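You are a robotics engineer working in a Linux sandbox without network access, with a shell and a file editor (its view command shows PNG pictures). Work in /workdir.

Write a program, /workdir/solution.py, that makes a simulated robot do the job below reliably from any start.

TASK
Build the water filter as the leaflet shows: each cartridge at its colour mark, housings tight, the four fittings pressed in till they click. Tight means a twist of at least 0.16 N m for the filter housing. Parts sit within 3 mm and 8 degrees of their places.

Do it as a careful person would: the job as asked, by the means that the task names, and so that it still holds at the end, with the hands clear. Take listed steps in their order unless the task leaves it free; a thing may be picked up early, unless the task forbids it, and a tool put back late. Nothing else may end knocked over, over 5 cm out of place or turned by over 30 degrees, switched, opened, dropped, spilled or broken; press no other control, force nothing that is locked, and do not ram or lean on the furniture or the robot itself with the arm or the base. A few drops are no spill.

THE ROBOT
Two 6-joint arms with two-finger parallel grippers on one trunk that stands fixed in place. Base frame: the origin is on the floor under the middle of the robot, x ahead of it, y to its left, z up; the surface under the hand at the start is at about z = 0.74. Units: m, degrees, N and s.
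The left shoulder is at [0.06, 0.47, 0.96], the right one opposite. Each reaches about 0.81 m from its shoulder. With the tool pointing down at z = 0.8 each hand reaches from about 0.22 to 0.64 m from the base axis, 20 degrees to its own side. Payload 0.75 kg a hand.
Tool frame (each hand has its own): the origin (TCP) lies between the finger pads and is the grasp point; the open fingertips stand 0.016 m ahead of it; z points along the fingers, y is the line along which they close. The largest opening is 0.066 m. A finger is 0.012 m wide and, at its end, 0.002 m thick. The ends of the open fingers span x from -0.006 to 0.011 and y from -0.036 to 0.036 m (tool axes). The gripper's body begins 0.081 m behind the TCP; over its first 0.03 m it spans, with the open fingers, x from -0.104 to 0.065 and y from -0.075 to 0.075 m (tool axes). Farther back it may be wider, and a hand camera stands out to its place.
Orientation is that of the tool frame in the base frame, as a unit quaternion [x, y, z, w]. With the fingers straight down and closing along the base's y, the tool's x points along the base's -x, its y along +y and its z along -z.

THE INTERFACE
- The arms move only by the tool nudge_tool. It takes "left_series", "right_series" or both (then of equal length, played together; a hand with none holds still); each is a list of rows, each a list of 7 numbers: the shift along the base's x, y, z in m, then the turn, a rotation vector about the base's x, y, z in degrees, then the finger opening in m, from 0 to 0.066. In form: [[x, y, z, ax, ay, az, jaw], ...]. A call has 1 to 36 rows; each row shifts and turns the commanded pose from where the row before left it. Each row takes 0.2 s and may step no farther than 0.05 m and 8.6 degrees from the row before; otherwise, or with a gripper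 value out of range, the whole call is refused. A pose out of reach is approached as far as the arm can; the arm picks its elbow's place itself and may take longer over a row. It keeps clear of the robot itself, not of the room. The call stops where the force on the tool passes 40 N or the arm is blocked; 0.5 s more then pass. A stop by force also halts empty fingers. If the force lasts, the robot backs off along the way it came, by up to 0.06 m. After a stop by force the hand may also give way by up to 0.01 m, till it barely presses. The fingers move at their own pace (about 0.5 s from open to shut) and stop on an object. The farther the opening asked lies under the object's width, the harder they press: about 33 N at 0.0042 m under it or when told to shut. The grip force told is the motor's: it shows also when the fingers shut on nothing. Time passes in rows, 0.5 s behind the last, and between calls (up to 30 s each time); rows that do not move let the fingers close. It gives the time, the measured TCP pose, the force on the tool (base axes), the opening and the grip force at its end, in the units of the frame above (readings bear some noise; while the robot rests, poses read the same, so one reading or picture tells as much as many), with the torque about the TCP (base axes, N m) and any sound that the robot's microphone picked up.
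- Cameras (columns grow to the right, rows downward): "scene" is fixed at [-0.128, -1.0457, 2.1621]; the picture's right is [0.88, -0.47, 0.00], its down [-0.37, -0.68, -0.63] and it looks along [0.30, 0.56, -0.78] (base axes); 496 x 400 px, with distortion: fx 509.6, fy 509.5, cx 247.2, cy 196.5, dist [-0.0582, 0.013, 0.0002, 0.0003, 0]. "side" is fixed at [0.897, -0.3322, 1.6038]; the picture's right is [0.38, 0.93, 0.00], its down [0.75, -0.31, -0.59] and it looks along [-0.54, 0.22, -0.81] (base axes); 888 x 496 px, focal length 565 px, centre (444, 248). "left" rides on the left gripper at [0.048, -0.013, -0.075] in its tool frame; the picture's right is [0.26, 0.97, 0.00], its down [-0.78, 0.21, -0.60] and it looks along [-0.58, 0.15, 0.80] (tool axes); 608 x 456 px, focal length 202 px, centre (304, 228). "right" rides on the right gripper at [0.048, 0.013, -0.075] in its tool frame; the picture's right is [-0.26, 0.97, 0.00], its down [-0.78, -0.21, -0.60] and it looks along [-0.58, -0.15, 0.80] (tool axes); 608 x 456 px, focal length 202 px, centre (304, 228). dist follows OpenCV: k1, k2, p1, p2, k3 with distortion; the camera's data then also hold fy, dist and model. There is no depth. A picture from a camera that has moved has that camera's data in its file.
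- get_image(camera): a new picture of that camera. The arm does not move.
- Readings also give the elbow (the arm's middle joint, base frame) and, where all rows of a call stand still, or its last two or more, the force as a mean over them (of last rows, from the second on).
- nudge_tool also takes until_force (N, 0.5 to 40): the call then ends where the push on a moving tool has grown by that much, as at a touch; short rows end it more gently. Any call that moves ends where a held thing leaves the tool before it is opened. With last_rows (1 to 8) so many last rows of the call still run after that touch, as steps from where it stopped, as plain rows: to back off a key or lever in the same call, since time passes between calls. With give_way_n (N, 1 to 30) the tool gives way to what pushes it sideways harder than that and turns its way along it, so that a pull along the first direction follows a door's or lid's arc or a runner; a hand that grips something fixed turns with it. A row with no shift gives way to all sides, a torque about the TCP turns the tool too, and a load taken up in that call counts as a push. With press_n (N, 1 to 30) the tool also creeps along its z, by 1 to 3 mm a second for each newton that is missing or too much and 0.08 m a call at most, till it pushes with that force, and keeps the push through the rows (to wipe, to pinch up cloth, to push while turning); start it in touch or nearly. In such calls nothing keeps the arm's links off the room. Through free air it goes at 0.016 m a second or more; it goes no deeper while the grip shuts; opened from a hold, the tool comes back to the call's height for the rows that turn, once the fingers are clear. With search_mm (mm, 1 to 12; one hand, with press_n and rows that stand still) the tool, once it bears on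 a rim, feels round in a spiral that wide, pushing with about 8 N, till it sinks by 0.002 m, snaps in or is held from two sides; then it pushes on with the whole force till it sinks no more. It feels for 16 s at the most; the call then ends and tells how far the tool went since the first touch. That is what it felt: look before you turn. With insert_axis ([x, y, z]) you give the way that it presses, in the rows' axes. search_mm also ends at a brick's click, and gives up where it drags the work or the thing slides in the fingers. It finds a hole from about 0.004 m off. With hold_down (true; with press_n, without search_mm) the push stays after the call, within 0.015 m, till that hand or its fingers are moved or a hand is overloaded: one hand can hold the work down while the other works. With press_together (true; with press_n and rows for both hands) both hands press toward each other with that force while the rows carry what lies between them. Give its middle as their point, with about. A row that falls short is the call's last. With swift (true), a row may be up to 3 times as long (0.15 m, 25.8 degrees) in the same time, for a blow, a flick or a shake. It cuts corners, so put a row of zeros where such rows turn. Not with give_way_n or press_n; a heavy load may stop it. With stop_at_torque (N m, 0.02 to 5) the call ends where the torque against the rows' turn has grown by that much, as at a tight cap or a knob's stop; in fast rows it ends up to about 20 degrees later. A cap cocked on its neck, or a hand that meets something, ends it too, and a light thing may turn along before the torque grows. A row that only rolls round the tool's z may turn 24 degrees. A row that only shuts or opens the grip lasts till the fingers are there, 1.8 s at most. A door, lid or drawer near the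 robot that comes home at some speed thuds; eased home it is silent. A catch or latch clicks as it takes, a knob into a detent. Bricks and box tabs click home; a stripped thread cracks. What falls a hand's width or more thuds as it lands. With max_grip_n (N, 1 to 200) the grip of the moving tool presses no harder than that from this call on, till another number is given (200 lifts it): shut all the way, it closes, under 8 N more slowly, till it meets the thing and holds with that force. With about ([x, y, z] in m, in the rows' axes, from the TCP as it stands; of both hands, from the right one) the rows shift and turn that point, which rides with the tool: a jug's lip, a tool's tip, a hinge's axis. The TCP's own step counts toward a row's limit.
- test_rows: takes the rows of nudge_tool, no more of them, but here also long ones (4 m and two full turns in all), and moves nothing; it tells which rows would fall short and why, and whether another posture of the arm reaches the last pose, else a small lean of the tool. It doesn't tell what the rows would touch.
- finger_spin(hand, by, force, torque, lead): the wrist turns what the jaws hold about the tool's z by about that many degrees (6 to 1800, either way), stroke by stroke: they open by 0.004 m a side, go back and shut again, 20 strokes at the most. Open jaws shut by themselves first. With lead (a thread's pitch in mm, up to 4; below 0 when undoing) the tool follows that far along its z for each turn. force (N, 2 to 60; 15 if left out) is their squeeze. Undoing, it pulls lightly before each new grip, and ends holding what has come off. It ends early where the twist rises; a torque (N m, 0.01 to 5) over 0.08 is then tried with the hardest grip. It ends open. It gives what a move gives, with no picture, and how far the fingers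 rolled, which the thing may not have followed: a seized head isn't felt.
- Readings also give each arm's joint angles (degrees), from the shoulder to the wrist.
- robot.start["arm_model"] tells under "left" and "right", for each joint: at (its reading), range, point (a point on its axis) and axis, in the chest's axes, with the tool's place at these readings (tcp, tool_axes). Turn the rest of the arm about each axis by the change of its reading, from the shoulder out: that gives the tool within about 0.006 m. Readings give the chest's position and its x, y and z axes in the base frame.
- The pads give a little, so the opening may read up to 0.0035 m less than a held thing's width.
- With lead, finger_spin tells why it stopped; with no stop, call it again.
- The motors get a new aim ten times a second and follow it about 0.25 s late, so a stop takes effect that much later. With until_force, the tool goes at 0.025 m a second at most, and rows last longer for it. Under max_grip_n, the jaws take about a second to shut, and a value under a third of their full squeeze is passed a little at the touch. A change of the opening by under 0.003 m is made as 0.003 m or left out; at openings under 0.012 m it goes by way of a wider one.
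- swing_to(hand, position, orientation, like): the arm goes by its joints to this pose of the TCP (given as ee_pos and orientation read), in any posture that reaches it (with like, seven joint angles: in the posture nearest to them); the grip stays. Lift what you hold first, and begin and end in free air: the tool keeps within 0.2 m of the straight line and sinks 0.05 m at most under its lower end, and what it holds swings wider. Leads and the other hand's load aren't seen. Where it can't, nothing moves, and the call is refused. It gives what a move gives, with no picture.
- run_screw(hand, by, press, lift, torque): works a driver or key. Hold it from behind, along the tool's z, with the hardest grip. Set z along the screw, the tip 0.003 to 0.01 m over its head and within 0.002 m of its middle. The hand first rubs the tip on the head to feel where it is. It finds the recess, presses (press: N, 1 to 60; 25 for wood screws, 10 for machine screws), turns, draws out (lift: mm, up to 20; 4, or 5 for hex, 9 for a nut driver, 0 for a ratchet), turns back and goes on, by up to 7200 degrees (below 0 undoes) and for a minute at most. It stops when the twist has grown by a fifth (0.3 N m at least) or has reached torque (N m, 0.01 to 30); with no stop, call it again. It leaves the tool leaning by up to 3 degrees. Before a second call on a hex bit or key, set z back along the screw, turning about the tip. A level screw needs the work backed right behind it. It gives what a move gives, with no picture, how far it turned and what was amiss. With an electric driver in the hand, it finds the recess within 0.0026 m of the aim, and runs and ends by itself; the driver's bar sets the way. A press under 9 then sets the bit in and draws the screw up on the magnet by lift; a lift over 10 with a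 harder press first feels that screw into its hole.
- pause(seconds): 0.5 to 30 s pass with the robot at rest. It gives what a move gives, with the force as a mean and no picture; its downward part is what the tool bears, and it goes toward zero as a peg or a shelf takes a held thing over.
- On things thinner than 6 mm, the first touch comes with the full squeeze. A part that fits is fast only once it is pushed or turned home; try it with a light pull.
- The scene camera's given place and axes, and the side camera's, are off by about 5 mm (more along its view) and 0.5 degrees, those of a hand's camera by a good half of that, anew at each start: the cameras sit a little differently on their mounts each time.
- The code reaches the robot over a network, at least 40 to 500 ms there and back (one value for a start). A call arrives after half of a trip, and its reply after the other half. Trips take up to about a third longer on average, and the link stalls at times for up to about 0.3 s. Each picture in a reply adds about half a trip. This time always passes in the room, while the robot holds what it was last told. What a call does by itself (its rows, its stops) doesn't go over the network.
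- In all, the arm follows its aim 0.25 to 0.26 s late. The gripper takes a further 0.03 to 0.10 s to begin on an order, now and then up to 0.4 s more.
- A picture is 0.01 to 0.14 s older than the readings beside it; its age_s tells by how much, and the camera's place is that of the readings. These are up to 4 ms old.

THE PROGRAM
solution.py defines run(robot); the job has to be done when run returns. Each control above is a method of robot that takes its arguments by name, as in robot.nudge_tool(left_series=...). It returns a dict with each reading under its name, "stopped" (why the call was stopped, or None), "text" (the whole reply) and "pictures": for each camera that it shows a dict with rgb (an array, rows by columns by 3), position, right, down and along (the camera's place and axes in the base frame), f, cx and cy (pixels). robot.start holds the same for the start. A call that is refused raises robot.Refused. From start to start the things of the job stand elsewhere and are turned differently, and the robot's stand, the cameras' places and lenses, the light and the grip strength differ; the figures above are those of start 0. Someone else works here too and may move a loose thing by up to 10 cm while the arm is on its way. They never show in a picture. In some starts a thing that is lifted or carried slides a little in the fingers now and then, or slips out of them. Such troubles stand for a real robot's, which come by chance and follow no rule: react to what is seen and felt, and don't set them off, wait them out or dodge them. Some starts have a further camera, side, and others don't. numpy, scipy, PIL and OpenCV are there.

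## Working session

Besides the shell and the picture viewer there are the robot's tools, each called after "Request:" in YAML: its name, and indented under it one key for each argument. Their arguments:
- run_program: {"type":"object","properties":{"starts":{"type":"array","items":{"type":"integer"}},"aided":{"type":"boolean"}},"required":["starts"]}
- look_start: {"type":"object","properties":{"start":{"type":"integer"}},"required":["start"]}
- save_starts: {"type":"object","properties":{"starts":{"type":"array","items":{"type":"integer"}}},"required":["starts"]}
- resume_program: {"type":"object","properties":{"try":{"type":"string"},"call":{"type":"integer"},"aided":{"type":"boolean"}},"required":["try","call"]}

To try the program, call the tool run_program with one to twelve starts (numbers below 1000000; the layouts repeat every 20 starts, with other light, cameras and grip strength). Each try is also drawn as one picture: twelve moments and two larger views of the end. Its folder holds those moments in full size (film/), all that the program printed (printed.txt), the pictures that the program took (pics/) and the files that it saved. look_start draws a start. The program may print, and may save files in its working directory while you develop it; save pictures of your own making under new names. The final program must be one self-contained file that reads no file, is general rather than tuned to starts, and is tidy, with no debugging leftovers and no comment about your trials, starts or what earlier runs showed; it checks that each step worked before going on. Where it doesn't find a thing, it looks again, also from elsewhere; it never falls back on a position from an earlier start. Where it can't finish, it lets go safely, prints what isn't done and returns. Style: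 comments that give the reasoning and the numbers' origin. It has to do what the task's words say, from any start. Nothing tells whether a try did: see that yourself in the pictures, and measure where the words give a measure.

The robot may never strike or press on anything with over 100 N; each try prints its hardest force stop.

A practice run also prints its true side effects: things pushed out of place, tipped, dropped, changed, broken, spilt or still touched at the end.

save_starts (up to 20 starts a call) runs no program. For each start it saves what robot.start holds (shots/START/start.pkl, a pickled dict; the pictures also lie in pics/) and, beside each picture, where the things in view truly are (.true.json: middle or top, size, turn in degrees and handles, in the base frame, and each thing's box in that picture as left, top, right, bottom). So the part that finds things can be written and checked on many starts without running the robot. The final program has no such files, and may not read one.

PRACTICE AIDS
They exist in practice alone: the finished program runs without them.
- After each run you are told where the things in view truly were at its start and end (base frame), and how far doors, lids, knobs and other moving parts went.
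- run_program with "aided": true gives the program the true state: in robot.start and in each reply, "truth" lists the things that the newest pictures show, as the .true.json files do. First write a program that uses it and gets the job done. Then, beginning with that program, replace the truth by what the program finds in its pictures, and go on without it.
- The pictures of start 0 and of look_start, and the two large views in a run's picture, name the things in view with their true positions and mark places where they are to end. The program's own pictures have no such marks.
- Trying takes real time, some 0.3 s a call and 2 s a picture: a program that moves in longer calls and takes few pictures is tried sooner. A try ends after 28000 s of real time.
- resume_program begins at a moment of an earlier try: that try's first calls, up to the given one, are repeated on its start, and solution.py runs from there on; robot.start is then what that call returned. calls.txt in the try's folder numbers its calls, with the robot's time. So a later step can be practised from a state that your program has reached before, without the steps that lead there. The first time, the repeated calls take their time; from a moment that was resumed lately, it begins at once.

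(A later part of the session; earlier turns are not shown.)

```bash
cd /workdir && cat src/g_sight.py
```

```text
# ------------------------------------------------------------- finding things
SIGHT = 520.0                                                          # a hand camera's useful range


def find_board(views):
    """The robot's base in the work frame, to about 15 mm, and the share of all green that the board explains."""
    def level(x, y, z):
        return np.stack(np.broadcast_arrays(np.arange(*x, 5.0)[:, None], np.arange(*y, 5.0), z), -1)

    table, patch, green = level((0, 1000), (-900, 900), 740 - TABLE), level((-140, 350), (-500, 500), 0), 0
    for view in views:
        r, g, b = np.moveaxis(sample(cv2.GaussianBlur(view.image, (0, 0), 1), view.project(table)), -1, 0)
        green = green + np.float32(view.shows(table) & (g > 1.06 * r + 0.01) & (g > 1.1 * b + 0.01))
    fits = []
    for yaw in range(-20, 21):
        local = spin(turn(Z, -yaw * DEG), patch)
        bare = np.float32((slab(local, BOARD, 0, 1) < 0) & (slab(local, MANIFOLD, 24.5, 1) > 0))
        score = cv2.matchTemplate(green, cv2.GaussianBlur(bare, (0, 0), 2), cv2.TM_CCORR)
        origin = table[np.unravel_index(score.argmax(), score.shape)] - patch[0, 0]
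        fits.append((invert(shift(origin) @ turn(Z, yaw * DEG)), score.max() / max(green.sum(), 1) - 2e-4 * yaw ** 2))
    return max(fits, key=lambda fit: fit[1])


def find_leaflet(world, views):
    """Places the leaflet, which stands close behind the work, by its white sheet's edges against the table."""
    width, height, _ = LEAFLET
    share = np.linspace(0.02, 0.98, 30)[:, None]
    edges = np.vstack([(share - 0.5) * width * Y, share * height / 2 * Z + width / 2 * Y, share * height / 2 * Z - width / 2 * Y])
    for span, widths in ((25, (8, 5, 3)), (10, (4, 2)), (4, (2, 1))):
        pose, rows = world.leaflet, []
        points, along, outward = carry(pose, edges), *(spin(pose, np.repeat(v, 30, 0)) for v in ([Y, Z, Z], [-Z, Y, -Y]))
        for view in views:
            seen = view.sees(points)
            if seen.any():
                pixels, normal, gain = view.across(points[seen], along[seen], outward[seen])
                steps, tints = profiles(view.tints, pixels, normal, span)
                rows.append((*peaks(steps, gaussian_filter1d(tints[..., 0] - tints[..., 1], 1.5, axis=1, order=1) / 0.03),
                             np.c_[gain[:, :2], np.cross(points[seen] - place(pose), gain)[:, 2]]))
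        x = align(*map(np.concatenate, zip(*rows)), np.zeros(3), np.diag([15, 15, 3 * DEG]) ** 2, widths, 500)[1]
        world.leaflet = moved(pose, (x[0], x[1], 0, 0, 0, x[2]))


def likeness(tints, colours):
    """How much tints look like colours, from 0 to 1."""
    miss = (tints - MEANS[colours]) / SPREADS[colours]
    return 1 / (1 + (dot(miss, miss) / 10) ** 2)


def balance(view, world, gain):
    """Gives the view its tints. The gain that it returns serves for a later view that shows too little board."""
    points = np.stack(np.broadcast_arrays(np.arange(-33, 245, 14.0)[:, None], np.arange(-410, 411, 14.0), 0), -1).reshape(-1, 3)
    points = points[(world.block(points, np.inf) > 3) & (norm(points - view.eye) < 500)]
    image = cv2.GaussianBlur(view.image, (0, 0), 0.6)
    colours = sample(image, view.project(points)[None])[0][view.sees(points, world)]
    colours = colours[colours[:, 1] > 1.08 * colours[:, ::2].max(1)]
    if len(colours) > 20:
        gain = GREEN / np.median(colours, axis=0)
    logs = np.log(image * np.float32(gain) + 0.03)
    view.tints = np.dstack([logs[..., 0] - logs[..., 1], logs[..., 2] - logs[..., 1], logs.mean(2)])
    view.tints[image.min(2) > 0.88] = 0.02, -0.07, -0.05                # clipped: white, whatever the cast
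    return gain


def backing(view, world, pixels):
    """The colour of the bare ground behind pixels."""
    ground = view.at_height(pixels, 0)
    deck = np.minimum(world.block(ground), world.block(view.at_height(pixels, DECK), np.inf)) < 0
    return np.select([deck, slab(ground, BOARD, 0, 1) < 0], [COLOURS.index('white'), COLOURS.index('board')], COLOURS.index('wood'))


def backdrop(view, world):
    """For every other pixel: where its ray meets the board's level, how unlike the bare ground it looks, its weight."""
    pixels = np.stack(np.meshgrid(*(np.arange(0, size, 2.0) for size in view.size)), -1)
    ground, sheet = view.at_height(pixels, 0), invert(world.leaflet)
    eye, local = carry(sheet, view.eye), carry(sheet, ground)
    through = eye + (local - eye) * (eye[0] / np.minimum(eye[0] - local[..., :1], -1e-3))
    leaflet = (local[..., 0] > -9) & (np.abs(through[..., 1]) < LEAFLET[0] / 2 + 4)
    known = (ground[..., 0] > -62) & (norm(ground[..., :2]) < 700) & ~leaflet      # the table's front edge is at -70
    colours = backing(view, world, pixels)
    usual = likeness(view.tints[::2, ::2], colours)
    usual[(colours == COLOURS.index('wood')) & (view.image[::2, ::2, :2].min(2) > 0.96)] = 1       # glare
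    usual[cv2.morphologyEx(np.uint8(colours), cv2.MORPH_GRADIENT, np.ones((3, 3))) > 0] = 1        # borders
    return np.float32(ground), np.float32((1 - usual) * known), np.float32(0.3 + 0.7 * known)


class Evidence:
    """What a view, at half its size, says for and against each colour of a part that is not among the known things."""

    def __init__(self, view, world, part):
        view.backdrop = view.backdrop or backdrop(view, world)
        self.view, (self.ground, unusual, weight) = view, view.backdrop
        covered = np.zeros(unusual.shape, np.uint8)
        for thing in world.riders + world.parts:
            if thing is not part and view.shows(thing.middle, -150):
                for piece in thing.shape.solid:
                    corners = view.project(carry(thing.pose, piece.hull)).clip(-2000, 2000) / 2
                    cv2.fillConvexPoly(covered, cv2.convexHull(corners.round().astype(np.int32)), 1)
        centres, radii = view.fingers
        sizes = 0.6 * view.focal[0] * (radii + 2) / norm(centres - view.eye)
        for pixel, size in zip((view.project(centres) / 2).clip(-2000, 2000).astype(int).tolist(), sizes):
            cv2.circle(covered, pixel, int(size), 1, -1)
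        self.bare = weight * (1 - cv2.dilate(covered, np.ones((2, 2), np.uint8)))
        self.colours = np.unique(part.shape.colours)
        like = np.dstack([likeness(view.tints[::2, ::2], colour) for colour in self.colours])
        self.pro, self.contra = like * (unusual * self.bare)[..., None], (1 - like) * self.bare[..., None]

    def weigh(self, shape, poses):
        """For each pose, the sum of the evidence and of its weight."""
        eyes = carry(invert(poses), self.view.eye) - shape.middle
        directions = (eyes @ DIRECTIONS.T).argmax(1)
        points, colours = (table[directions] for table in shape.probes)
        x, y = np.moveaxis((self.view.project(carry(poses, points)) / 2 + 0.5).clip(-1, 999).astype(int), -1, 0)
        inside = (x >= 0) & (y >= 0) & (x < self.bare.shape[1]) & (y < self.bare.shape[0])
        at = y * inside, x * inside, np.searchsorted(self.colours, np.arange(len(COLOURS)))[colours]
        pro, contra, bare = self.pro[at] * inside, self.contra[at] * inside, self.bare[at[:2]] * inside
        weight = np.minimum(200 / norm(eyes), 1.3) ** 2 / SPOTS
        telling = TELLING[colours[:, :SPOTS]] / TELLING[colours[:, :SPOTS]].mean(1, keepdims=True)
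        return weight * (dot(telling, (pro - contra)[:, :SPOTS]) - 1.8 * pro[:, SPOTS:].sum(1)), weight * dot(telling, bare[:, :SPOTS])


def colour_score(evidence, shape, poses):
    total, middles = np.zeros((2, len(poses))), carry(poses, shape.middle)
    for one in evidence:
        near = one.view.shows(middles, -30) & (norm(middles - one.view.eye) < SIGHT)
        total[:, near] += one.weigh(shape, poses[near])
    return total[0] / (total[1] + 0.25)


def guesses(world, evidence, kind, zone):
    """Likely resting poses in the zone: random ones that put a spot of the part on a pixel of its colour, then bred."""
    shape, rng, rests = kind.shape, world.rng, np.array([rest for rest, _ in kind.rests])

    def best(poses, count):
        scores = colour_score(evidence, shape, poses) - 9 * ~zone(carry(poses, shape.middle))
        marks, kept = carry(poses, kind.marks), []
        while len(kept) < count and scores.max(initial=-1) > -0.3:
            kept.append(scores.argmax())
            twins = carry(poses[kept[-1]] @ kind.symmetry[::24], kind.marks)
            gaps = norm(marks[:, None] - twins).max(2).min(1)
            scores -= 9 * (gaps < 10) + 0.6 / count * (gaps < 3 * shape.radius)                # keeps them varied
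        return poses[kept]

    poses = np.zeros((0, 4, 4))
    for one in evidence:
        for colour, pro in zip(one.colours, np.moveaxis(one.pro, 2, 0)):
            chance = np.float64(pro ** 2 * (pro > 0.3) * zone(one.ground, 100) * (norm(one.ground - one.view.eye) < SIGHT)).ravel()
            count = int(min(3 * chance.sum(), 6000 / len(evidence) ** 0.5 / len(one.colours)))
            if count:
                pixels = 2.0 * np.c_[np.unravel_index(rng.choice(len(chance), count, p=chance / chance.sum()), pro.shape)[::-1]]
                attitude = turn(Z, rng.uniform(0, 2 * np.pi, count)) @ rests[rng.integers(len(rests), size=count)]
                spots = spin(attitude, rng.choice(shape.skin[shape.colours == colour], (count, 1)))[:, 0]
                heights = spots[:, 2] - (attitude[:, 2, :3] @ shape.feet.T).min(1)
                heights += world.floor(one.view.at_height(pixels, heights))
                poses = np.r_[poses, shift(one.view.at_height(pixels, heights) - spots) @ attitude]
    for count, size in ((60, 6), (30, 4), (16, 2.5), (12, 1.5)):
        poses = np.repeat(best(poses, count), 25, axis=0)
        if not len(poses):
            return poses
        steps = size * rng.standard_normal((len(poses), 3)) * (np.arange(len(poses)) % 25 > 0)[:, None]
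        middles = carry(poses, shape.middle)
        poses = resting(world, shape, shift(middles + steps * [1, 1, 0]) @ turn(Z, steps[:, 2] * 2.5 * DEG) @ shift(-middles) @ poses)
    poses = best(poses, 8)
    scores = colour_score(evidence, shape, poses)
    return poses[scores > scores.max(initial=-1) - 0.25]


def doubt(frame, pose, shifts, turns):
    """The covariance of a pose that may have shifted along a frame's axes and turned (degrees) about them."""
    slope = block_diag(frame[:3, :3], frame[:3, :3])
    slope[:3, 3:] = np.cross(frame[:3, :3].T, place(pose) - place(frame)).T
    return slope @ np.diag(np.r_[shifts, np.array(turns) * DEG] ** 2) @ slope.T


def fit(world, views, part, prior, spread, sizes, creases=False):
    """Moves a pose till the part's outline lies on edges that have its colour inside; sizes are how far (mm) to look.

    Gives the share of the outline that fits, the pose and its covariance.
    """
    pose, lenient = prior, [COLOURS.index('chrome'), COLOURS.index('clear')]
    for size in sizes:
        rows = []
        for view in views:
            points, along, outward, colours = part.shape.outline(carry(invert(pose), view.eye), creases)
            points = carry(pose, points)
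            seen = view.sees(points, world, [part])
            if seen.sum() > 4:
                scale = view.focal[0] / norm(points[seen] - view.eye).mean()
                pixels, normal, gain = view.across(points[seen], spin(pose, along[seen]), spin(pose, outward[seen]))
                steps, values = profiles(view.image, pixels, normal, max(int(size * scale), 1) + 3)
                strength = norm(2 * gaussian_filter1d(np.sqrt(values), 1.5, axis=1, order=1)) / 0.04
                tints = profiles(view.tints, pixels, normal, steps[-1] + 2)[1]
                like = likeness(tints, colours[seen, None])
                gate = (0.15 + 0.85 * like[:, :-8]) * (1 - 0.4 * like[:, 8:])
                # Chrome and clear walls have no colour to go by, only the plain ground outside them.
                plain = likeness(tints[:, 8:], backing(view, world, pixels)[:, None])
                gate = np.where(np.isin(colours[seen, None], lenient), 0.35 + 0.65 * plain, gate)
                gate[colours[seen] < 0] = 0.8
                found, weight = peaks(steps, strength, gate)
                unit_size = max(scale * size / 2.5, 1)
                rows.append((found / unit_size, weight, np.c_[gain, np.cross(points[seen] - place(pose), gain)] / unit_size))
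        if not rows:
            return 0.0, prior, spread
        columns = [np.concatenate(column) for column in zip(*rows)]
        _, x, information, matched = align(*columns, difference(prior, pose), spread, (1.5, 1), 300 * (size > 4))
        pose = moved(pose, x)
    return matched.sum() / (len(matched) + 5), pose, np.linalg.inv(information / 3 + np.linalg.inv(spread))


def judge(world, evidence, part, guess, spread, sizes):
    """Fits a part near a guess. Gives (quality, pose, covariance); quality adds up its outline's fit and its colours'."""
    middle = carry(guess, part.shape.middle)
    views = sorted((one.view for one in evidence if one.view.shows(middle, -30)), key=lambda view: norm(view.eye - middle))[:5]
    _, pose, spread = fit(world, views, part, guess, spread, sizes)
    share = fit(world, views, part, pose, spread / 99, (1.8,), creases=True)[0]
    overlap = -world.distance(carry(pose, part.shape.skin), without=[part], limit=0).min()
    return share + colour_score(evidence, part.shape, pose[None])[0] - 0.1 * max(overlap - 2.5, 0), pose, spread


def find(world, views, part, zone):
    """The best judged of the poses in which a part may rest in the zone or stand in a holder."""
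    evidence, best = [Evidence(view, world, part) for view in views], (-1, part.pose, part.spread)
    standing = [shift((x, y, 0)) @ yaw @ turn(Y, 3.5 * DEG) for x, y, _ in part.kind.holders
                for yaw in TURNS[::1 if part.kind is SPOUT else 99] if zone(np.array([x, y, 0]))]
    for guess in chain(guesses(world, evidence, part.kind, zone), standing):
        # Mostly a part lies flat, which pins its height and tilt; it may also lean, as on the board's edge.
        for lean, handicap in ((0.2, 0), (6, 0.07)):
            spread = doubt(shift(carry(guess, part.shape.middle)), guess, (3, 3, lean / 2), (lean, lean, 8))
            quality, pose, spread = judge(world, evidence, part, guess, spread, (6, 2.5, 1.2))
            if quality - handicap > best[0]:
                best = quality - handicap, pose, spread
            if quality > 1.2 or quality < best[0] - 0.4:
                break
    return best


def read_dial(world, views, meter):
    """Turns the meter about its axis till its scale's arcs fit. Gives how well they do, from 0 to 1."""
    ring = circle((0, 0, 36.1), 10.7, 180)[0]
    angle = wrap(np.arctan2(ring[:, 1], ring[:, 0])) / DEG                # 0 is the dial's top
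    arcs = np.select([np.abs(angle[:, None]) > 132, angle[:, None] > -30, angle[:, None] > -78],
                     [(0, 0), (-0.5, -0.3), (0.1, -0.7)], (0.7, 0))      # tints: blank, green, yellow, red
    turned = np.stack([np.roll(arcs - arcs.mean(0), k, axis=0) for k in range(180)])
    score, total = np.zeros(180), 1e-6
    for view in views:
        eye = carry(invert(meter.pose), view.eye) - 36 * Z
        seen = view.sees(carry(meter.pose, ring), world, [meter])
        if unit(eye)[2] > 0.3 and seen.mean() > 0.7:
            points = ring * np.linspace((0.85, 0.85, 1), (1.15, 1.15, 1), 5)[:, None]
            tints = sample(view.tints, view.project(carry(meter.pose, points.reshape(-1, 3)).reshape(points.shape))).mean(0)[:, :2]
            tints = (tints - tints[seen].mean(0)) * seen[:, None]
            weight = unit(eye)[2] * (200 / norm(eye)) ** 3
            score += weight * np.einsum('knc,nc->k', turned, tints) / np.linalg.norm(turned[0]) / np.linalg.norm(tints)
            total += weight
    if score.max() / total > 0.6:
        meter.pose = meter.pose @ turn(Z, (2 * score.argmax() - 1) * DEG)
    return score.max() / total


def read_marks(world, views):
    """The kinds of cartridge for the necks, by the coloured squares on the manifold's front; None if unclear."""
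    tints = []
    for neck in NECKS:
        square = carry(world.manifold, np.array([(MANIFOLD[0][0], neck[1] + 26 + y, 16.5 + z) for y in (-2, 2) for z in (-2, 2)]))
        sizes = np.array([np.ptp(view.project(square), axis=0).prod() * view.sees(square, world).all()
                          * (unit(square[0] - view.eye)[0] > 0.25) for view in views])
        best = [views[k] for k in np.argsort(-sizes)[:3] if sizes[k] > 0]
        if not best:
            return None
        tints.append(np.median([sample(view.tints, view.project(square)[None])[0].mean(0) for view in best], axis=0))
    red, blue, bright = np.array(tints).T
    orange = np.argmax(red - blue)
    black, white = sorted({0, 1, 2} - {orange}, key=lambda k: bright[k])
    if np.ptp(red - blue) < 0.4 or bright[white] - bright[black] < 0.3:
        return None
    return [CARTRIDGES[[white, black, orange].index(k)] for k in range(3)]
```

```bash
cd /workdir && cat src/h_skills.py src/i_job.py; cat solution.py; cat dev/hx.py
```

```text
# -------------------------------------------------------------------- skills
# Where a part that has met a rim is tried next (mm): the fits have about 1 mm of play, and the aim errs by as much.
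TAPS = [(0, 0, 0), (0, 0, 0)] + [spin(turn(Z, k * 137.5 * DEG), 0.75 * np.sqrt(k) * X) for k in range(2, 12)]
PITCH = 3.0                                                            # of the housings' thread


def travel(arm, tool):
    arm.follow(*way(arm.world, arm, arm.joints(tool)))


def aim(arm, spot, height=0.0, offset=0.0):
    """The tool pose that puts the held part so far above a spot."""
    return shift(height * Z + offset) @ spot.pose @ invert(arm.held)


def above(part, spot):
    return (place(part.pose) - place(spot.pose))[2]


def push(arm, tool, force, pace=0.15):
    """Moves the held part to where it may touch, bearing down on it with this force."""
    arm.world.jolt(0.15)
    return arm.line(tool, pace, free=False, bend=arm.bend(-force * Z, place(arm.part.pose)))


def inspect(arm):
    """Finds how the part sits in the fingers: as thought, or settled, or slipped. Gives the picture."""
    view, part, fits = arm.look(), arm.part, []
    pads = arm.tool() @ shift(PAD + 10 * Z)
    for scale, sizes in ((0.5, (2.5, 1.2)), (1.2, (6, 2.5, 1.2)), (3.5, (12, 6, 2.5, 1.2))):
        spread = doubt(pads, part.pose, (1.2 * scale, 0.5, 1.2 * scale), scale * np.array([3, 4, 3]))
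        share, pose, _ = fit(arm.world, [view], part, part.pose, spread, sizes)
        fits.append((share - 0.035 * scale, pose))
    arm.share, pose = max(fits, key=lambda one: one[0])
    if arm.share > 0.25:
        part.pose = pose
    if part.kind is METER:
        read_dial(arm.world, [view], part)
    arm.hold(part)
    return view


def clasp(arm, tool, width, force):
    """Goes round a part and shuts on it. Gives whether the opening is the part's; the pads give by up to 3.5 mm."""
    arm.line(tool)
    arm.settle(tool, 1.3)
    arm.grip(0, max_grip_n=force)
    return max(width - 5, 1.5) < arm.width < width + 2.5


def let_go(arm, kind, row):
    arm.relax()
    arm.part = None
    arm.grip(kind.jaw[row])
    arm.line(arm.tool() @ shift(-kind.back[row] * Z))


def insert(arm, spot):
    """Lowers the held part into its fit. Where it stays on the rim it is lifted and tried a little aside."""
    entry = max(spot.depth - 8, 0)
    for count, offset in enumerate(TAPS):
        arm.line(aim(arm, spot, spot.depth + 2.5, offset))
        if count % 4 == 1:
            arm.world.jolt(0.5)
            inspect(arm)
        arm.settle(aim(arm, spot, spot.depth + 2.5, offset), 0.6)
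        push(arm, aim(arm, spot, entry, offset), 2)
        if above(arm.part, spot) < spot.depth - 3:
            inspect(arm)
            if above(arm.part, spot) < spot.depth - 3 and norm(place(arm.part.pose - spot.pose)[:2]) < 3.5:
                return
    arm.line(aim(arm, spot, spot.lift))
    raise Trouble(f'the {arm.part.kind.name} does not go in')


def lower(arm, spot):
    """Puts the held part down on the board or into a loose fit."""
    if spot.depth:
        insert(arm, spot)
    else:
        arm.line(aim(arm, spot, 4))
    for force in (1, 3, 6):
        push(arm, aim(arm, spot), force)
        if above(arm.part, spot) < 1.2:
            break


def press(arm, spot):
    """Pushes a fitting home, harder and harder till it clicks; that takes 12 to 18 N."""
    insert(arm, spot)
    for force in (6, 12, 17, 22, 27, 32):
        if 'snap' in str(push(arm, aim(arm, spot), force).get('heard')):
            push(arm, aim(arm, spot), force)
            return
    arm.relax()
    arm.line(aim(arm, spot, spot.lift))
    raise Trouble(f'the {arm.part.kind.name} did not click')


def hook(arm, spot, lean=8, reach=3, pull=1.5):
    """Puts a seal over its neck like a tyre: the far side first, drawn against the neck, then the pinched side."""
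    def at(out, height, tilt):
        far = -unit(spin(spot.pose, carry(invert(arm.held), PAD + 14 * Z)) * [1, 1, 0])
        return shift(out * far) @ about(place(spot.pose) + height * Z - 26 * far, np.cross(Z, far), tilt * DEG) @ aim(arm, spot, height)

    arm.line(at(reach, 11, lean))
    inspect(arm)
    arm.settle(at(reach, 11, lean), 0.6)
    for out, height, tilt in ((reach, 2.5, lean), (-pull, 2, lean), (-pull / 2, -2.5, 0)):
        push(arm, at(out, height, tilt), 0)
    inspect(arm)


def best_stroke(world, arms, housing):
    """The arm, grasp row, first tool pose and angle of the longest easy clockwise turn."""
    options, kind = [], housing.kind
    for arm in arms:
        costs, q = grasp_costs(world, arm, housing, Spot(housing.pose, 5)), arm.joints(housing.pose @ kind.grasps)
        for row, first in np.argwhere(np.isfinite(costs)):
            for count in range(2, 15):
                steps = first - np.arange(count + 1)
                if np.isfinite(costs[row, steps]).all() and np.abs(np.diff(q[row, steps], axis=0)).max() < 35 * DEG:
                    options.append((40 / count + costs[row, steps].max(), arm, row, housing.pose @ kind.grasps[row, first], count * 15 * DEG))
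    if not options:
        raise Blocked('no room to turn the housing')
    return min(options, key=lambda option: option[0])[1:]


def swing(arm, centre, angle, drop, pace, **options):
    """Turns the hand about an upright axis, counter-clockwise, and lowers it evenly."""
    share = np.linspace(0, 1, int(abs(angle) / (3 * DEG)) + 2)[1:]
    tools = shift(-drop * share[:, None] * Z) @ about(centre, Z, angle * share) @ arm.tool()
    return arm.follow(arm.joints(tools), pace, **options)
# ------------------------------------------------------------------- the job
PARK = np.array([0, -30, 115, 0, 80, 0]) * DEG
# The left hand's poses for a look round (the right hand's are mirrored): place, then in degrees the heading
# away from the arm's own, the lean from upright, and the roll. They vary so as to calibrate the arm.
SURVEY = [((20, 150, 230), 0, 5, 0), ((60, 90, 190), 20, 30, 0), ((40, 120, 210), -20, 15, 70), ((110, 60, 190), -25, 45, 0),
          ((210, 230, 220), 0, 25, -50), ((200, 360, 220), 10, 20, 20), ((30, 420, 200), 20, 10, -30), ((-10, 290, 200), 0, 10, 0)]
# Parts with telling colours are sought first, so that they are masked when the others are.
STOCK = [CARTRIDGES[2], *[PLUG] * 3, *[HOUSING] * 3, CARTRIDGES[1], *[SEAL] * 3, CARTRIDGES[0], WHEEL, ELBOW, METER, SPOUT]
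SURE = 0.65                                                            # look-alikes reach a quality of 0.6 at most


def outlook(arm, at, heading, lean, roll):
    """A survey pose, drawn back towards the shoulder till it is in reach."""
    side = SIDES[arm.name]
    at = np.array(at) * [1, side, 1]
    away = unit((at - place(arm.base())) * [1, 1, 0])
    tools = (shift(at - np.arange(0, 300, 20)[:, None] * away) @ turn(Z, np.arctan2(away[1], away[0]) + side * heading * DEG)
             @ turn(Y, np.pi - lean * DEG) @ turn(Z, side * roll * DEG))
    return tools[np.argmax(slack(arm.joints(tools)) > 0)]


def workspace(points, margin=0):
    return (np.abs(points[..., 0] - 160) < 240 + margin) & (np.abs(points[..., 1]) < 560 + margin)


class Job:
    def __init__(self, robot):
        fixed = [name for name in robot.start['pictures'] if name not in SIDES]
        pictures = [robot.start['pictures'][name] for name in fixed]
        for _ in range(3):
            stand, share = find_board([View(picture, camera_pose(picture)) for picture in pictures])
            if share > 0.4:
                break
            pictures = [robot.get_image(camera=name)['pictures'][name] for name in fixed]
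        else:
            raise Trouble('the board is not in sight')
        self.world = World(stand)
        self.arms = [Arm(robot, name, self.world) for name in SIDES]

    def park(self, *arms):
        for arm in arms:
            if np.abs(arm.q - PARK).max() > 3 * DEG:
                travel(arm, arm.tool(PARK))

    def move(self, arm, tool):
        """One arm works at a time; the other waits in front of its shoulder."""
        self.park(*[other for other in self.arms if other is not arm])
        travel(arm, tool)

    # -- finding the parts
    def survey(self):
        """Calibrates both arms and finds the leaflet, the marks and every part."""
        views, world = [], self.world
        for arm in self.arms:
            arm.sight_fingers(arm.look())
            arm.follow(np.linspace(arm.q, PARK, 30)[1:])
        for arm in self.arms:
            for pose in SURVEY:
                arm.follow(np.linspace(arm.q, arm.joints(outlook(arm, *pose)), 30)[1:])
                views.append(arm.look())
                arm.sight_fingers(views[-1])
            arm.follow(np.linspace(arm.q, PARK, 30)[1:])
        find_leaflet(world, views)
        for kind in STOCK:
            world.parts.append(Part(kind, shift(-999 * Z)))
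            self.seek(world.parts[-1], views)
        for part in world.parts:
            if part.quality < 0.9:
                self.seek(part, views)
        self.marks = read_marks(world, views)

    def seek(self, part, views, zone=workspace):
        found = find(self.world, views, part, zone)
        if found[0] > part.quality:
            part.quality, part.pose, part.spread = found
            if part.kind is METER:
                read_dial(self.world, views, part)

    def confirm(self, part, view):
        """Fits a part anew where it is thought to be; if it is not there, seeks it round about."""
        spread = part.spread + doubt(shift(part.middle), part.pose, (1, 1, 0.2), (0.5, 0.5, 2))
        part.quality, pose, spread = judge(self.world, [Evidence(view, self.world, part)], part, part.pose, spread, (5, 2.5, 1.2))
        if part.quality > SURE - 0.2:
            part.pose, part.spread = pose, spread
            if part.kind is METER:
                read_dial(self.world, [view], part)
        if part.quality < SURE + 0.15:
            last, part.quality = part.middle, part.quality + 0.1
            self.seek(part, [view], lambda points, margin=0: norm((points - last)[..., :2]) < 130 + margin)

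    def hunt(self, part):
        """Looks for a part from more and more places, nearest first."""
        last, views = part.middle, []
        stations = sorted(((arm, outlook(arm, *pose)) for arm in self.arms for pose in SURVEY),
                          key=lambda station: norm(place(station[1]) - last))
        for arm, tool in stations:
            self.move(arm, tool)
            views.append(arm.look())
            if len(views) in (2, 4, 8, 16):
                self.seek(part, views)
                if part.quality > SURE + 0.2 - 0.025 * len(views):
                    return
        raise Trouble(f'the {part.kind.name} is not to be found')

    # -- moving them
    def pick(self, arm, part, row):
        """Takes the part, unless the look from just above shows that the plan no longer fits."""
        kind, world = part.kind, self.world
        grasp = kind.grasps[row, grasp_costs(world, arm, part, Spot(part.pose))[row].argmin()]
        planned, back = part.pose @ grasp, shift(-kind.back[row] * Z)
        arm.jaw, arm.row = kind.jaw[row], row
        self.move(arm, planned @ back)
        self.confirm(part, arm.look())
        tool = part.pose @ grasp
        change = difference(tool, planned)
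        if part.quality < SURE - 0.2 or norm(change[:3]) > 6 or norm(change[3:]) > 8 * DEG:
            return
        arm.settle(tool @ back, 2.5)
        if not clasp(arm, tool, kind.width[row], 200):
            let_go(arm, kind, row)
            part.quality = -1
            raise Trouble(f'missed the {kind.name}')
        part.pose = shift(spin(arm.tool(), -carry(invert(arm.tool()), place(tool))[1] * Y)) @ part.pose    # centred by the jaws
        arm.hold(part)
        arm.line(shift(28 * Z) @ arm.tool())
        inspect(arm)

    def hover(self, arm, spot):
        """Carries the held part above a spot. Gives whether it can be put there the way it now sits in the hand."""
        part, world = arm.part, self.world
        for _ in range(3):
            costs = placing_costs(world, arm, spot)
            if not np.isfinite(costs.min()):
                break
            if np.isfinite(costs[0]) and norm(difference(part.pose, shift(spot.lift * Z) @ spot.pose) / np.repeat([8, 10 * DEG], 3)) < 1:
                arm.settle(aim(arm, spot, spot.lift), 2)
                return True
            arm.held = arm.held @ invert(part.kind.symmetry[costs.argmin()])
            self.move(arm, aim(arm, spot, spot.lift))
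            view = inspect(arm)
            if isinstance(spot.on, Part):                               # a cartridge wobbles on its spigot
                base = spot.on
                base.pose = fit(world, [view], base, base.pose, doubt(base.pose, base.pose, (0.4, 0.4, 0.3), (2, 2, 0.01)), (6, 2.5, 1.2))[1]
        return False

    def bring(self, part, goal, skill):
        """Takes a part to its goal, by stopovers if need be, and puts it in with the skill. Plans anew after each step."""
        spots, enough = [goal], 8
        for _ in range(16):
            if part.quality < SURE - 0.2:
                self.hunt(part)
            enough, arm, row, spots = route(self.world, self.arms, part, goal, spots[:-1], enough + 1)
            if not arm.part:
                self.pick(arm, part, row)
            elif self.hover(arm, spots[0]):
                spot = spots.pop(0)
                (skill if spot is goal else lower)(arm, spot)
                let_go(arm, part.kind, arm.row)
                part.spread = doubt(part.pose, part.pose, (1.5, 1.5, 1), (3, 3, 5))
                if spot is goal:
                    return arm
        raise Trouble(f'the {part.kind.name} does not get to its place')

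    def check(self, arm, part, spot):
        """Makes sure by a picture that the part sits on its spot."""
        view, world = arm.look(), self.world
        evidence = [Evidence(view, world, part)]
        part.quality, part.pose, part.spread = max((
            judge(world, evidence, part, pose, doubt(shift(carry(pose, part.shape.middle)), pose, (1, 1, 3), (4, 4, 3)), (6, 2.5, 1.2))
            for pose in chain([spot.pose], between(spot.pose, part.pose, 3))), key=lambda one: one[0])
        miss = difference(part.pose, spot.pose)
        return miss

    def screw(self, housing, spot):
        """Turns a housing on, stroke by stroke, till it is tight."""
        world, turned = self.world, 0
        arm, row, start, angle = best_stroke(world, self.arms, housing)
        arm.jaw = OPEN
        self.move(arm, start @ shift(-HOUSING.back[row] * Z))
        arm.look()
        grasp = invert(spot.pose) @ start
        while turned < 1500 * DEG:
            if not clasp(arm, shift(-PITCH * turned / (2 * np.pi) * Z) @ spot.pose @ grasp, HOUSING.width[row], 10):
                let_go(arm, HOUSING, row)
                raise Trouble('missed the housing')
            first = arm.tool()
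            reply = swing(arm, place(spot.pose), -angle, PITCH * angle / (2 * np.pi), 0.5, free=False,
                          bend=arm.bend(-2 * Z, place(spot.pose)), stop_at_torque=0.25)
            went = norm(difference(arm.tool(), first)[3:]) if reply['stopped'] else angle
            turned += went
            arm.relax()
            arm.grip(OPEN)
            world.jolt(0.3)
            if reply['stopped'] or abs(reply[arm.name + '_wrist_torque'][2]) > 0.3:
                break
            swing(arm, place(spot.pose), went, 0, 0.7, rest=0)
        let_go(arm, HOUSING, row)
        return arm

    def steps(self):
        """The leaflet's steps in their order: kind of part, spot and skill. The middle neck is the hardest to get at."""
        necks, sockets = self.world.riders[:3], dict(zip(SOCKETS, self.world.riders[3:]))
        order = (1, 0, 2)
        cartridges = [next(part for part in self.world.parts if part.kind is kind) for kind in self.marks]
        return ([(SEAL, Spot(shift((NECK_TOP - 1) * Z), 14, on=necks[k]), hook) for k in order]
                + [(self.marks[k], Spot(shift(36 * Z), 32, 22, on=necks[k]), lower) for k in order]
                + [(PLUG, Spot(shift(72 * Z), 22, 12, on=cartridges[k]), lower) for k in order]
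                + [(HOUSING, Spot(shift(49 * Z), 92, 5.4, on=necks[k]), lower) for k in order]
                + [(ELBOW, Spot(shift(31.6 * Z) @ TURNS[12], 26, 16, on=sockets['elbow']), press),
                   (METER, Spot(shift(31.6 * Z), 26, 16, on=sockets['meter']), press),
                   (SPOUT, Spot(shift(31 * Z) @ TURNS[18], 26, 16, on=sockets['spout']), press),
                   (WHEEL, Spot(shift(40 * Z), 23, 13, on=sockets['wheel']), press)])

    def choose(self, kind, goal):
        """The loose part of a kind that is easiest to bring."""
        def effort(part):
            here, there = (np.array([grasp_costs(self.world, arm, part, spot).min(1) for arm in self.arms])
                           for spot in (Spot(part.pose), goal))
            return min((here + there).min(), 30 + here.min())
        return min((part for part in self.world.parts if part.kind is kind and not part.fitted), key=effort)
import sys;sys.path.insert(0,'/workdir/dev')
from hx import *
def run(robot):
    install(); job=lib.Job(begin(robot)); S.tag='survey'; job.survey(); checkpoint(job,'0')
    for n,(kind,goal,skill) in enumerate(job.steps()):
        part=S.part=job.choose(kind,goal); S.tag='%s%d'%(kind.name[:3],n); L('STEP',n,kind.name,f1(part.middle),'tilt %.0f'%tilt(part.pose))
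        try:
            arm=job.bring(part,goal,skill)
            if kind is SEAL: goal=Spot(shift(32*Z),on=goal.on)
            if kind is HOUSING:
                job.check(arm,part,goal); arm=job.screw(part,goal); goal=Spot(shift(41*Z),on=goal.on)
            job.check(arm,part,goal); part.fitted=True
        except Trouble as e:
            L('TROUBLE',e)
            if any(a.part for a in job.arms): return
        checkpoint(job,str(n+1))
    job.park(*job.arms); L('cpu %.0f'%time.process_time())
"""Practice harness: logs what the job does against the truth, and keeps checkpoints."""
import os,io,traceback
os.environ['OMP_NUM_THREADS']=os.environ['OPENBLAS_NUM_THREADS']='1'
from devx import *
from truthworld import kind_of
cv2.setNumThreads(1)
ALL={k.name:k for k in CARTRIDGES+[SEAL,PLUG,HOUSING,ELBOW,METER,WHEEL,SPOUT]}
class S: R=None; ts=None; tag='x'; deep=0; verbose=False
def f1(v): return '['+' '.join('%.1f'%x for x in np.ravel(v))+']'
def tilt(p): return np.arccos(np.clip(p[2,2],-1,1))/DEG
def tell(part):
    """Truth minus belief."""
    if S.ts is None: return ''
    c=[o for o in truths(S.R,S.ts) if kind_of(o) is part.kind]
    if not c: return 'unseen'
    o=min(c,key=lambda o:norm(o['p']-part.middle)); extra={k:v for k,v in o.items() if k not in ('name','centre','size','yaw','tilt','foot_top_z','box','p')}
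    return 'T-B%s t%s/%.0f%s%s'%(f1(o['p']+[.45,-.45,0]-part.middle),o['tilt'],tilt(part.pose),'' if part.kind.round and part.kind is not METER else ' y%d/%.0f'%(o['yaw'],np.arctan2(part.pose[1,0],part.pose[0,0])/DEG),extra or '')
def L(*a): log('#%d t%.0f'%(S.R.n,S.R.t),*a)
def extra(r):
    known=('stops so far','time','stopped','text','truth','pictures','chest')
    ex={k:v for k,v in r.items() if not k.startswith(('left_','right_')+known) and 'joints allow' not in k}
    return (' STOP '+r['stopped'] if r['stopped'] else '')+(' '+str(ex) if ex else '')
def hookup(owner,name,after=None,before=None):
    f=getattr(owner,name)
    def g(*a,**k):
        if before: before(*a,**k)
        t=time.process_time(); r=f(*a,**k); S.dt=time.process_time()-t
        if after: after(r,*a,**k)
        return r
    setattr(owner,name,g)
def onlook(v,a):
    v.tool=v.pose@invert(a.mount())
    pickle.dump((S.tag,v.pose,v.tool,(v.image*255+.5).astype(np.uint8),truths(S.R,S.ts) if S.ts is not None else [],v.fingers,[(p.kind.name,p.pose,p.fitted) for p in a.world.parts],a.part and a.world.parts.index(a.part),a.world.slip,a.world.leaflet,a.gain),open('v_%04d_%s.pkl'%(S.R.n,S.tag),'wb'))
    if v.share<.5: L('  LOW share %.2f'%v.share)
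def onsend(r,a,aims,**k):
    if extra(r) or S.verbose: L('  sent',a.name[0],len(aims),k or '',extra(r))
def install():
    hookup(lib.Arm,'look',onlook); hookup(lib.Arm,'send',onsend)
    hookup(lib,'inspect',lambda v,a:L('  inhand %.2f'%a.share,'at',f1(place(a.part.pose)),'moved',f1(a.part.middle-S.mid),tell(a.part),'w%.1f'%a.width),lambda a:setattr(S,'mid',a.part.middle))
    hookup(lib,'push',lambda r,a,T,force,**k:L('  push',force,'err',f1(difference(a.tool(),T)/np.repeat([1,DEG],3)),tell(a.part)))
    hookup(lib,'clasp',lambda r,a,T,*x:L('  clasp',r,'w%.1f'%a.width,'err',f1(difference(a.tool(),T)[:3]),'lean %.0f'%(180-tilt(T))))
    hookup(lib,'route',lambda r,w,arms,part,*x:L(' route %.1f'%r[0],r[1].name,'row',r[2],[(place(s.pose).round().astype(int).tolist(),round(tilt(s.pose))) for s in r[3][:-1]] or '','%.0fs'%S.dt if S.dt>2 else ''))
    hookup(lib,'best_stroke',lambda r,*x:L('  stroke',r[0].name,'row',r[1],'lean %.0f'%(180-tilt(r[2])),'z %.0f'%r[2][2,3],'angle %.0f'%(r[3]/DEG)))
    hookup(lib,'swing',lambda r,a,c,angle,*x,**k:angle<0 and L('  swing Tz',r[a.name+'_wrist_torque'][2],'F',f1(r[a.name+'_contact_force']),'z%.1f'%a.tool()[2,3],tell(S.part)))
    hookup(lib.Job,'confirm',lambda r,j,p,v:L('  confirm q%.2f'%p.quality,'moved',f1(p.middle-S.mid),tell(p)),lambda j,p,v:setattr(S,'mid',p.middle))
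    hookup(lib.Job,'hunt',lambda r,j,p:L('  hunted',p.kind.name,'q%.2f'%p.quality,f1(p.middle),tell(p)))
    hookup(lib.Job,'check',lambda r,j,a,p,s:L('  check q%.2f'%p.quality,f1(difference(p.pose,s.pose)/np.repeat([1,DEG],3)),tell(p),'slip',f1(j.world.slip/[1,1,DEG])))
    hookup(lib.Job,'survey',lambda r,j:L('stock',' '.join('%s%.2f'%(p.kind.name[:3],p.quality) for p in j.world.parts),[k.name[:3] for k in j.marks or []]))
class P(pickle.Pickler):
    def persistent_id(s,o):
        if isinstance(o,Kind): return 'K'+o.name
        if isinstance(o,Shape): return next(('S'+n for n,k in ALL.items() if k.shape is o),None)
        if isinstance(o,Rec): return 'R'
class U(pickle.Unpickler):
    def persistent_load(s,i): return S.R if i=='R' else ALL[i[1:]] if i[0]=='K' else ALL[i[1:]].shape
def checkpoint(job,name):
    with open('ck_%s.pkl'%name,'wb') as f: pickle.dump((S.R.n,S.ts),f); P(f).dump(job)
    L('CHECKPOINT',name)
def restore(robot,path):
    with open('/workdir/runs/'+path,'rb') as f:
        n,S.ts=pickle.load(f); S.R=robot and Rec(robot,n); return U(f).load()
def begin(robot):
    S.R=Rec(robot); S.ts=true_stand(robot.start) if 'truth' in robot.start else None; return S.R
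START=int(re.findall(r'\d+',os.getcwd()+'0')[-1])//10
def shot(f):
    """A kept view with the world as it was believed: view, world, held part."""
    tag,pose,tool,rgb,T,fingers,parts,held,slip,leaflet,gain=pickle.load(open(f,'rb'))
    v=View(dict(rgb=rgb,f=202.5,cx=304,cy=228),pose); v.tool,v.things,v.rgb,v.fingers,v.tag=tool,T,rgb,fingers,tag
    global W0
    if W0 is None: W0=World(true_stand(recs(f.split('/')[-2])[0][2]) if T else np.eye(4))
    W=W0; W.parts=[]; W.slide(slip); W.leaflet=leaflet
    for n,p,fitted in parts: W.parts.append(Part(ALL[n],p)); W.parts[-1].fitted=fitted
    balance(v,W,gain); return v,W,None if held is None else W.parts[held]
W0=None
def vfile(run,n): return glob.glob('/workdir/runs/%s/v_%04d_*'%(run,n))[0]
def crop(v,p,r,size=320,parts=()):
    d=norm(p-v.eye); z=unit(p-v.eye); x=unit(np.cross(v.pose[:3,1],z)); y=np.cross(z,x); g=np.linspace(-r,r,size)
    im=np.ascontiguousarray(cv2.remap(v.rgb,v.project(p+g[None,:,None]*x+g[:,None,None]*y).astype(np.float32),None,cv2.INTER_CUBIC)[...,::-1])
    for (shape,pose),c in zip(parts,((0,0,255),(0,255,0),(255,255,0))):
        Q=carry(pose,shape.outline(carry(invert(pose),v.eye))[0]); Q=Q[v.sees(Q)]
        for u in ((((Q-v.eye)*(d/dot(Q-v.eye,z))[...,None])@np.c_[x,y])/r+1)*(size-1)/2: cv2.circle(im,tuple(u.round().astype(int).tolist()),1,c,-1)
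    return im
def sheet(ims,cols=4,out='/tmp/p.png'):
    ims=list(ims); cols=min(cols,len(ims)); ims+=[0*ims[0]]*(-len(ims)%cols); cv2.imwrite(out,np.vstack([np.hstack(ims[k:k+cols]) for k in range(0,len(ims),cols)]))
```

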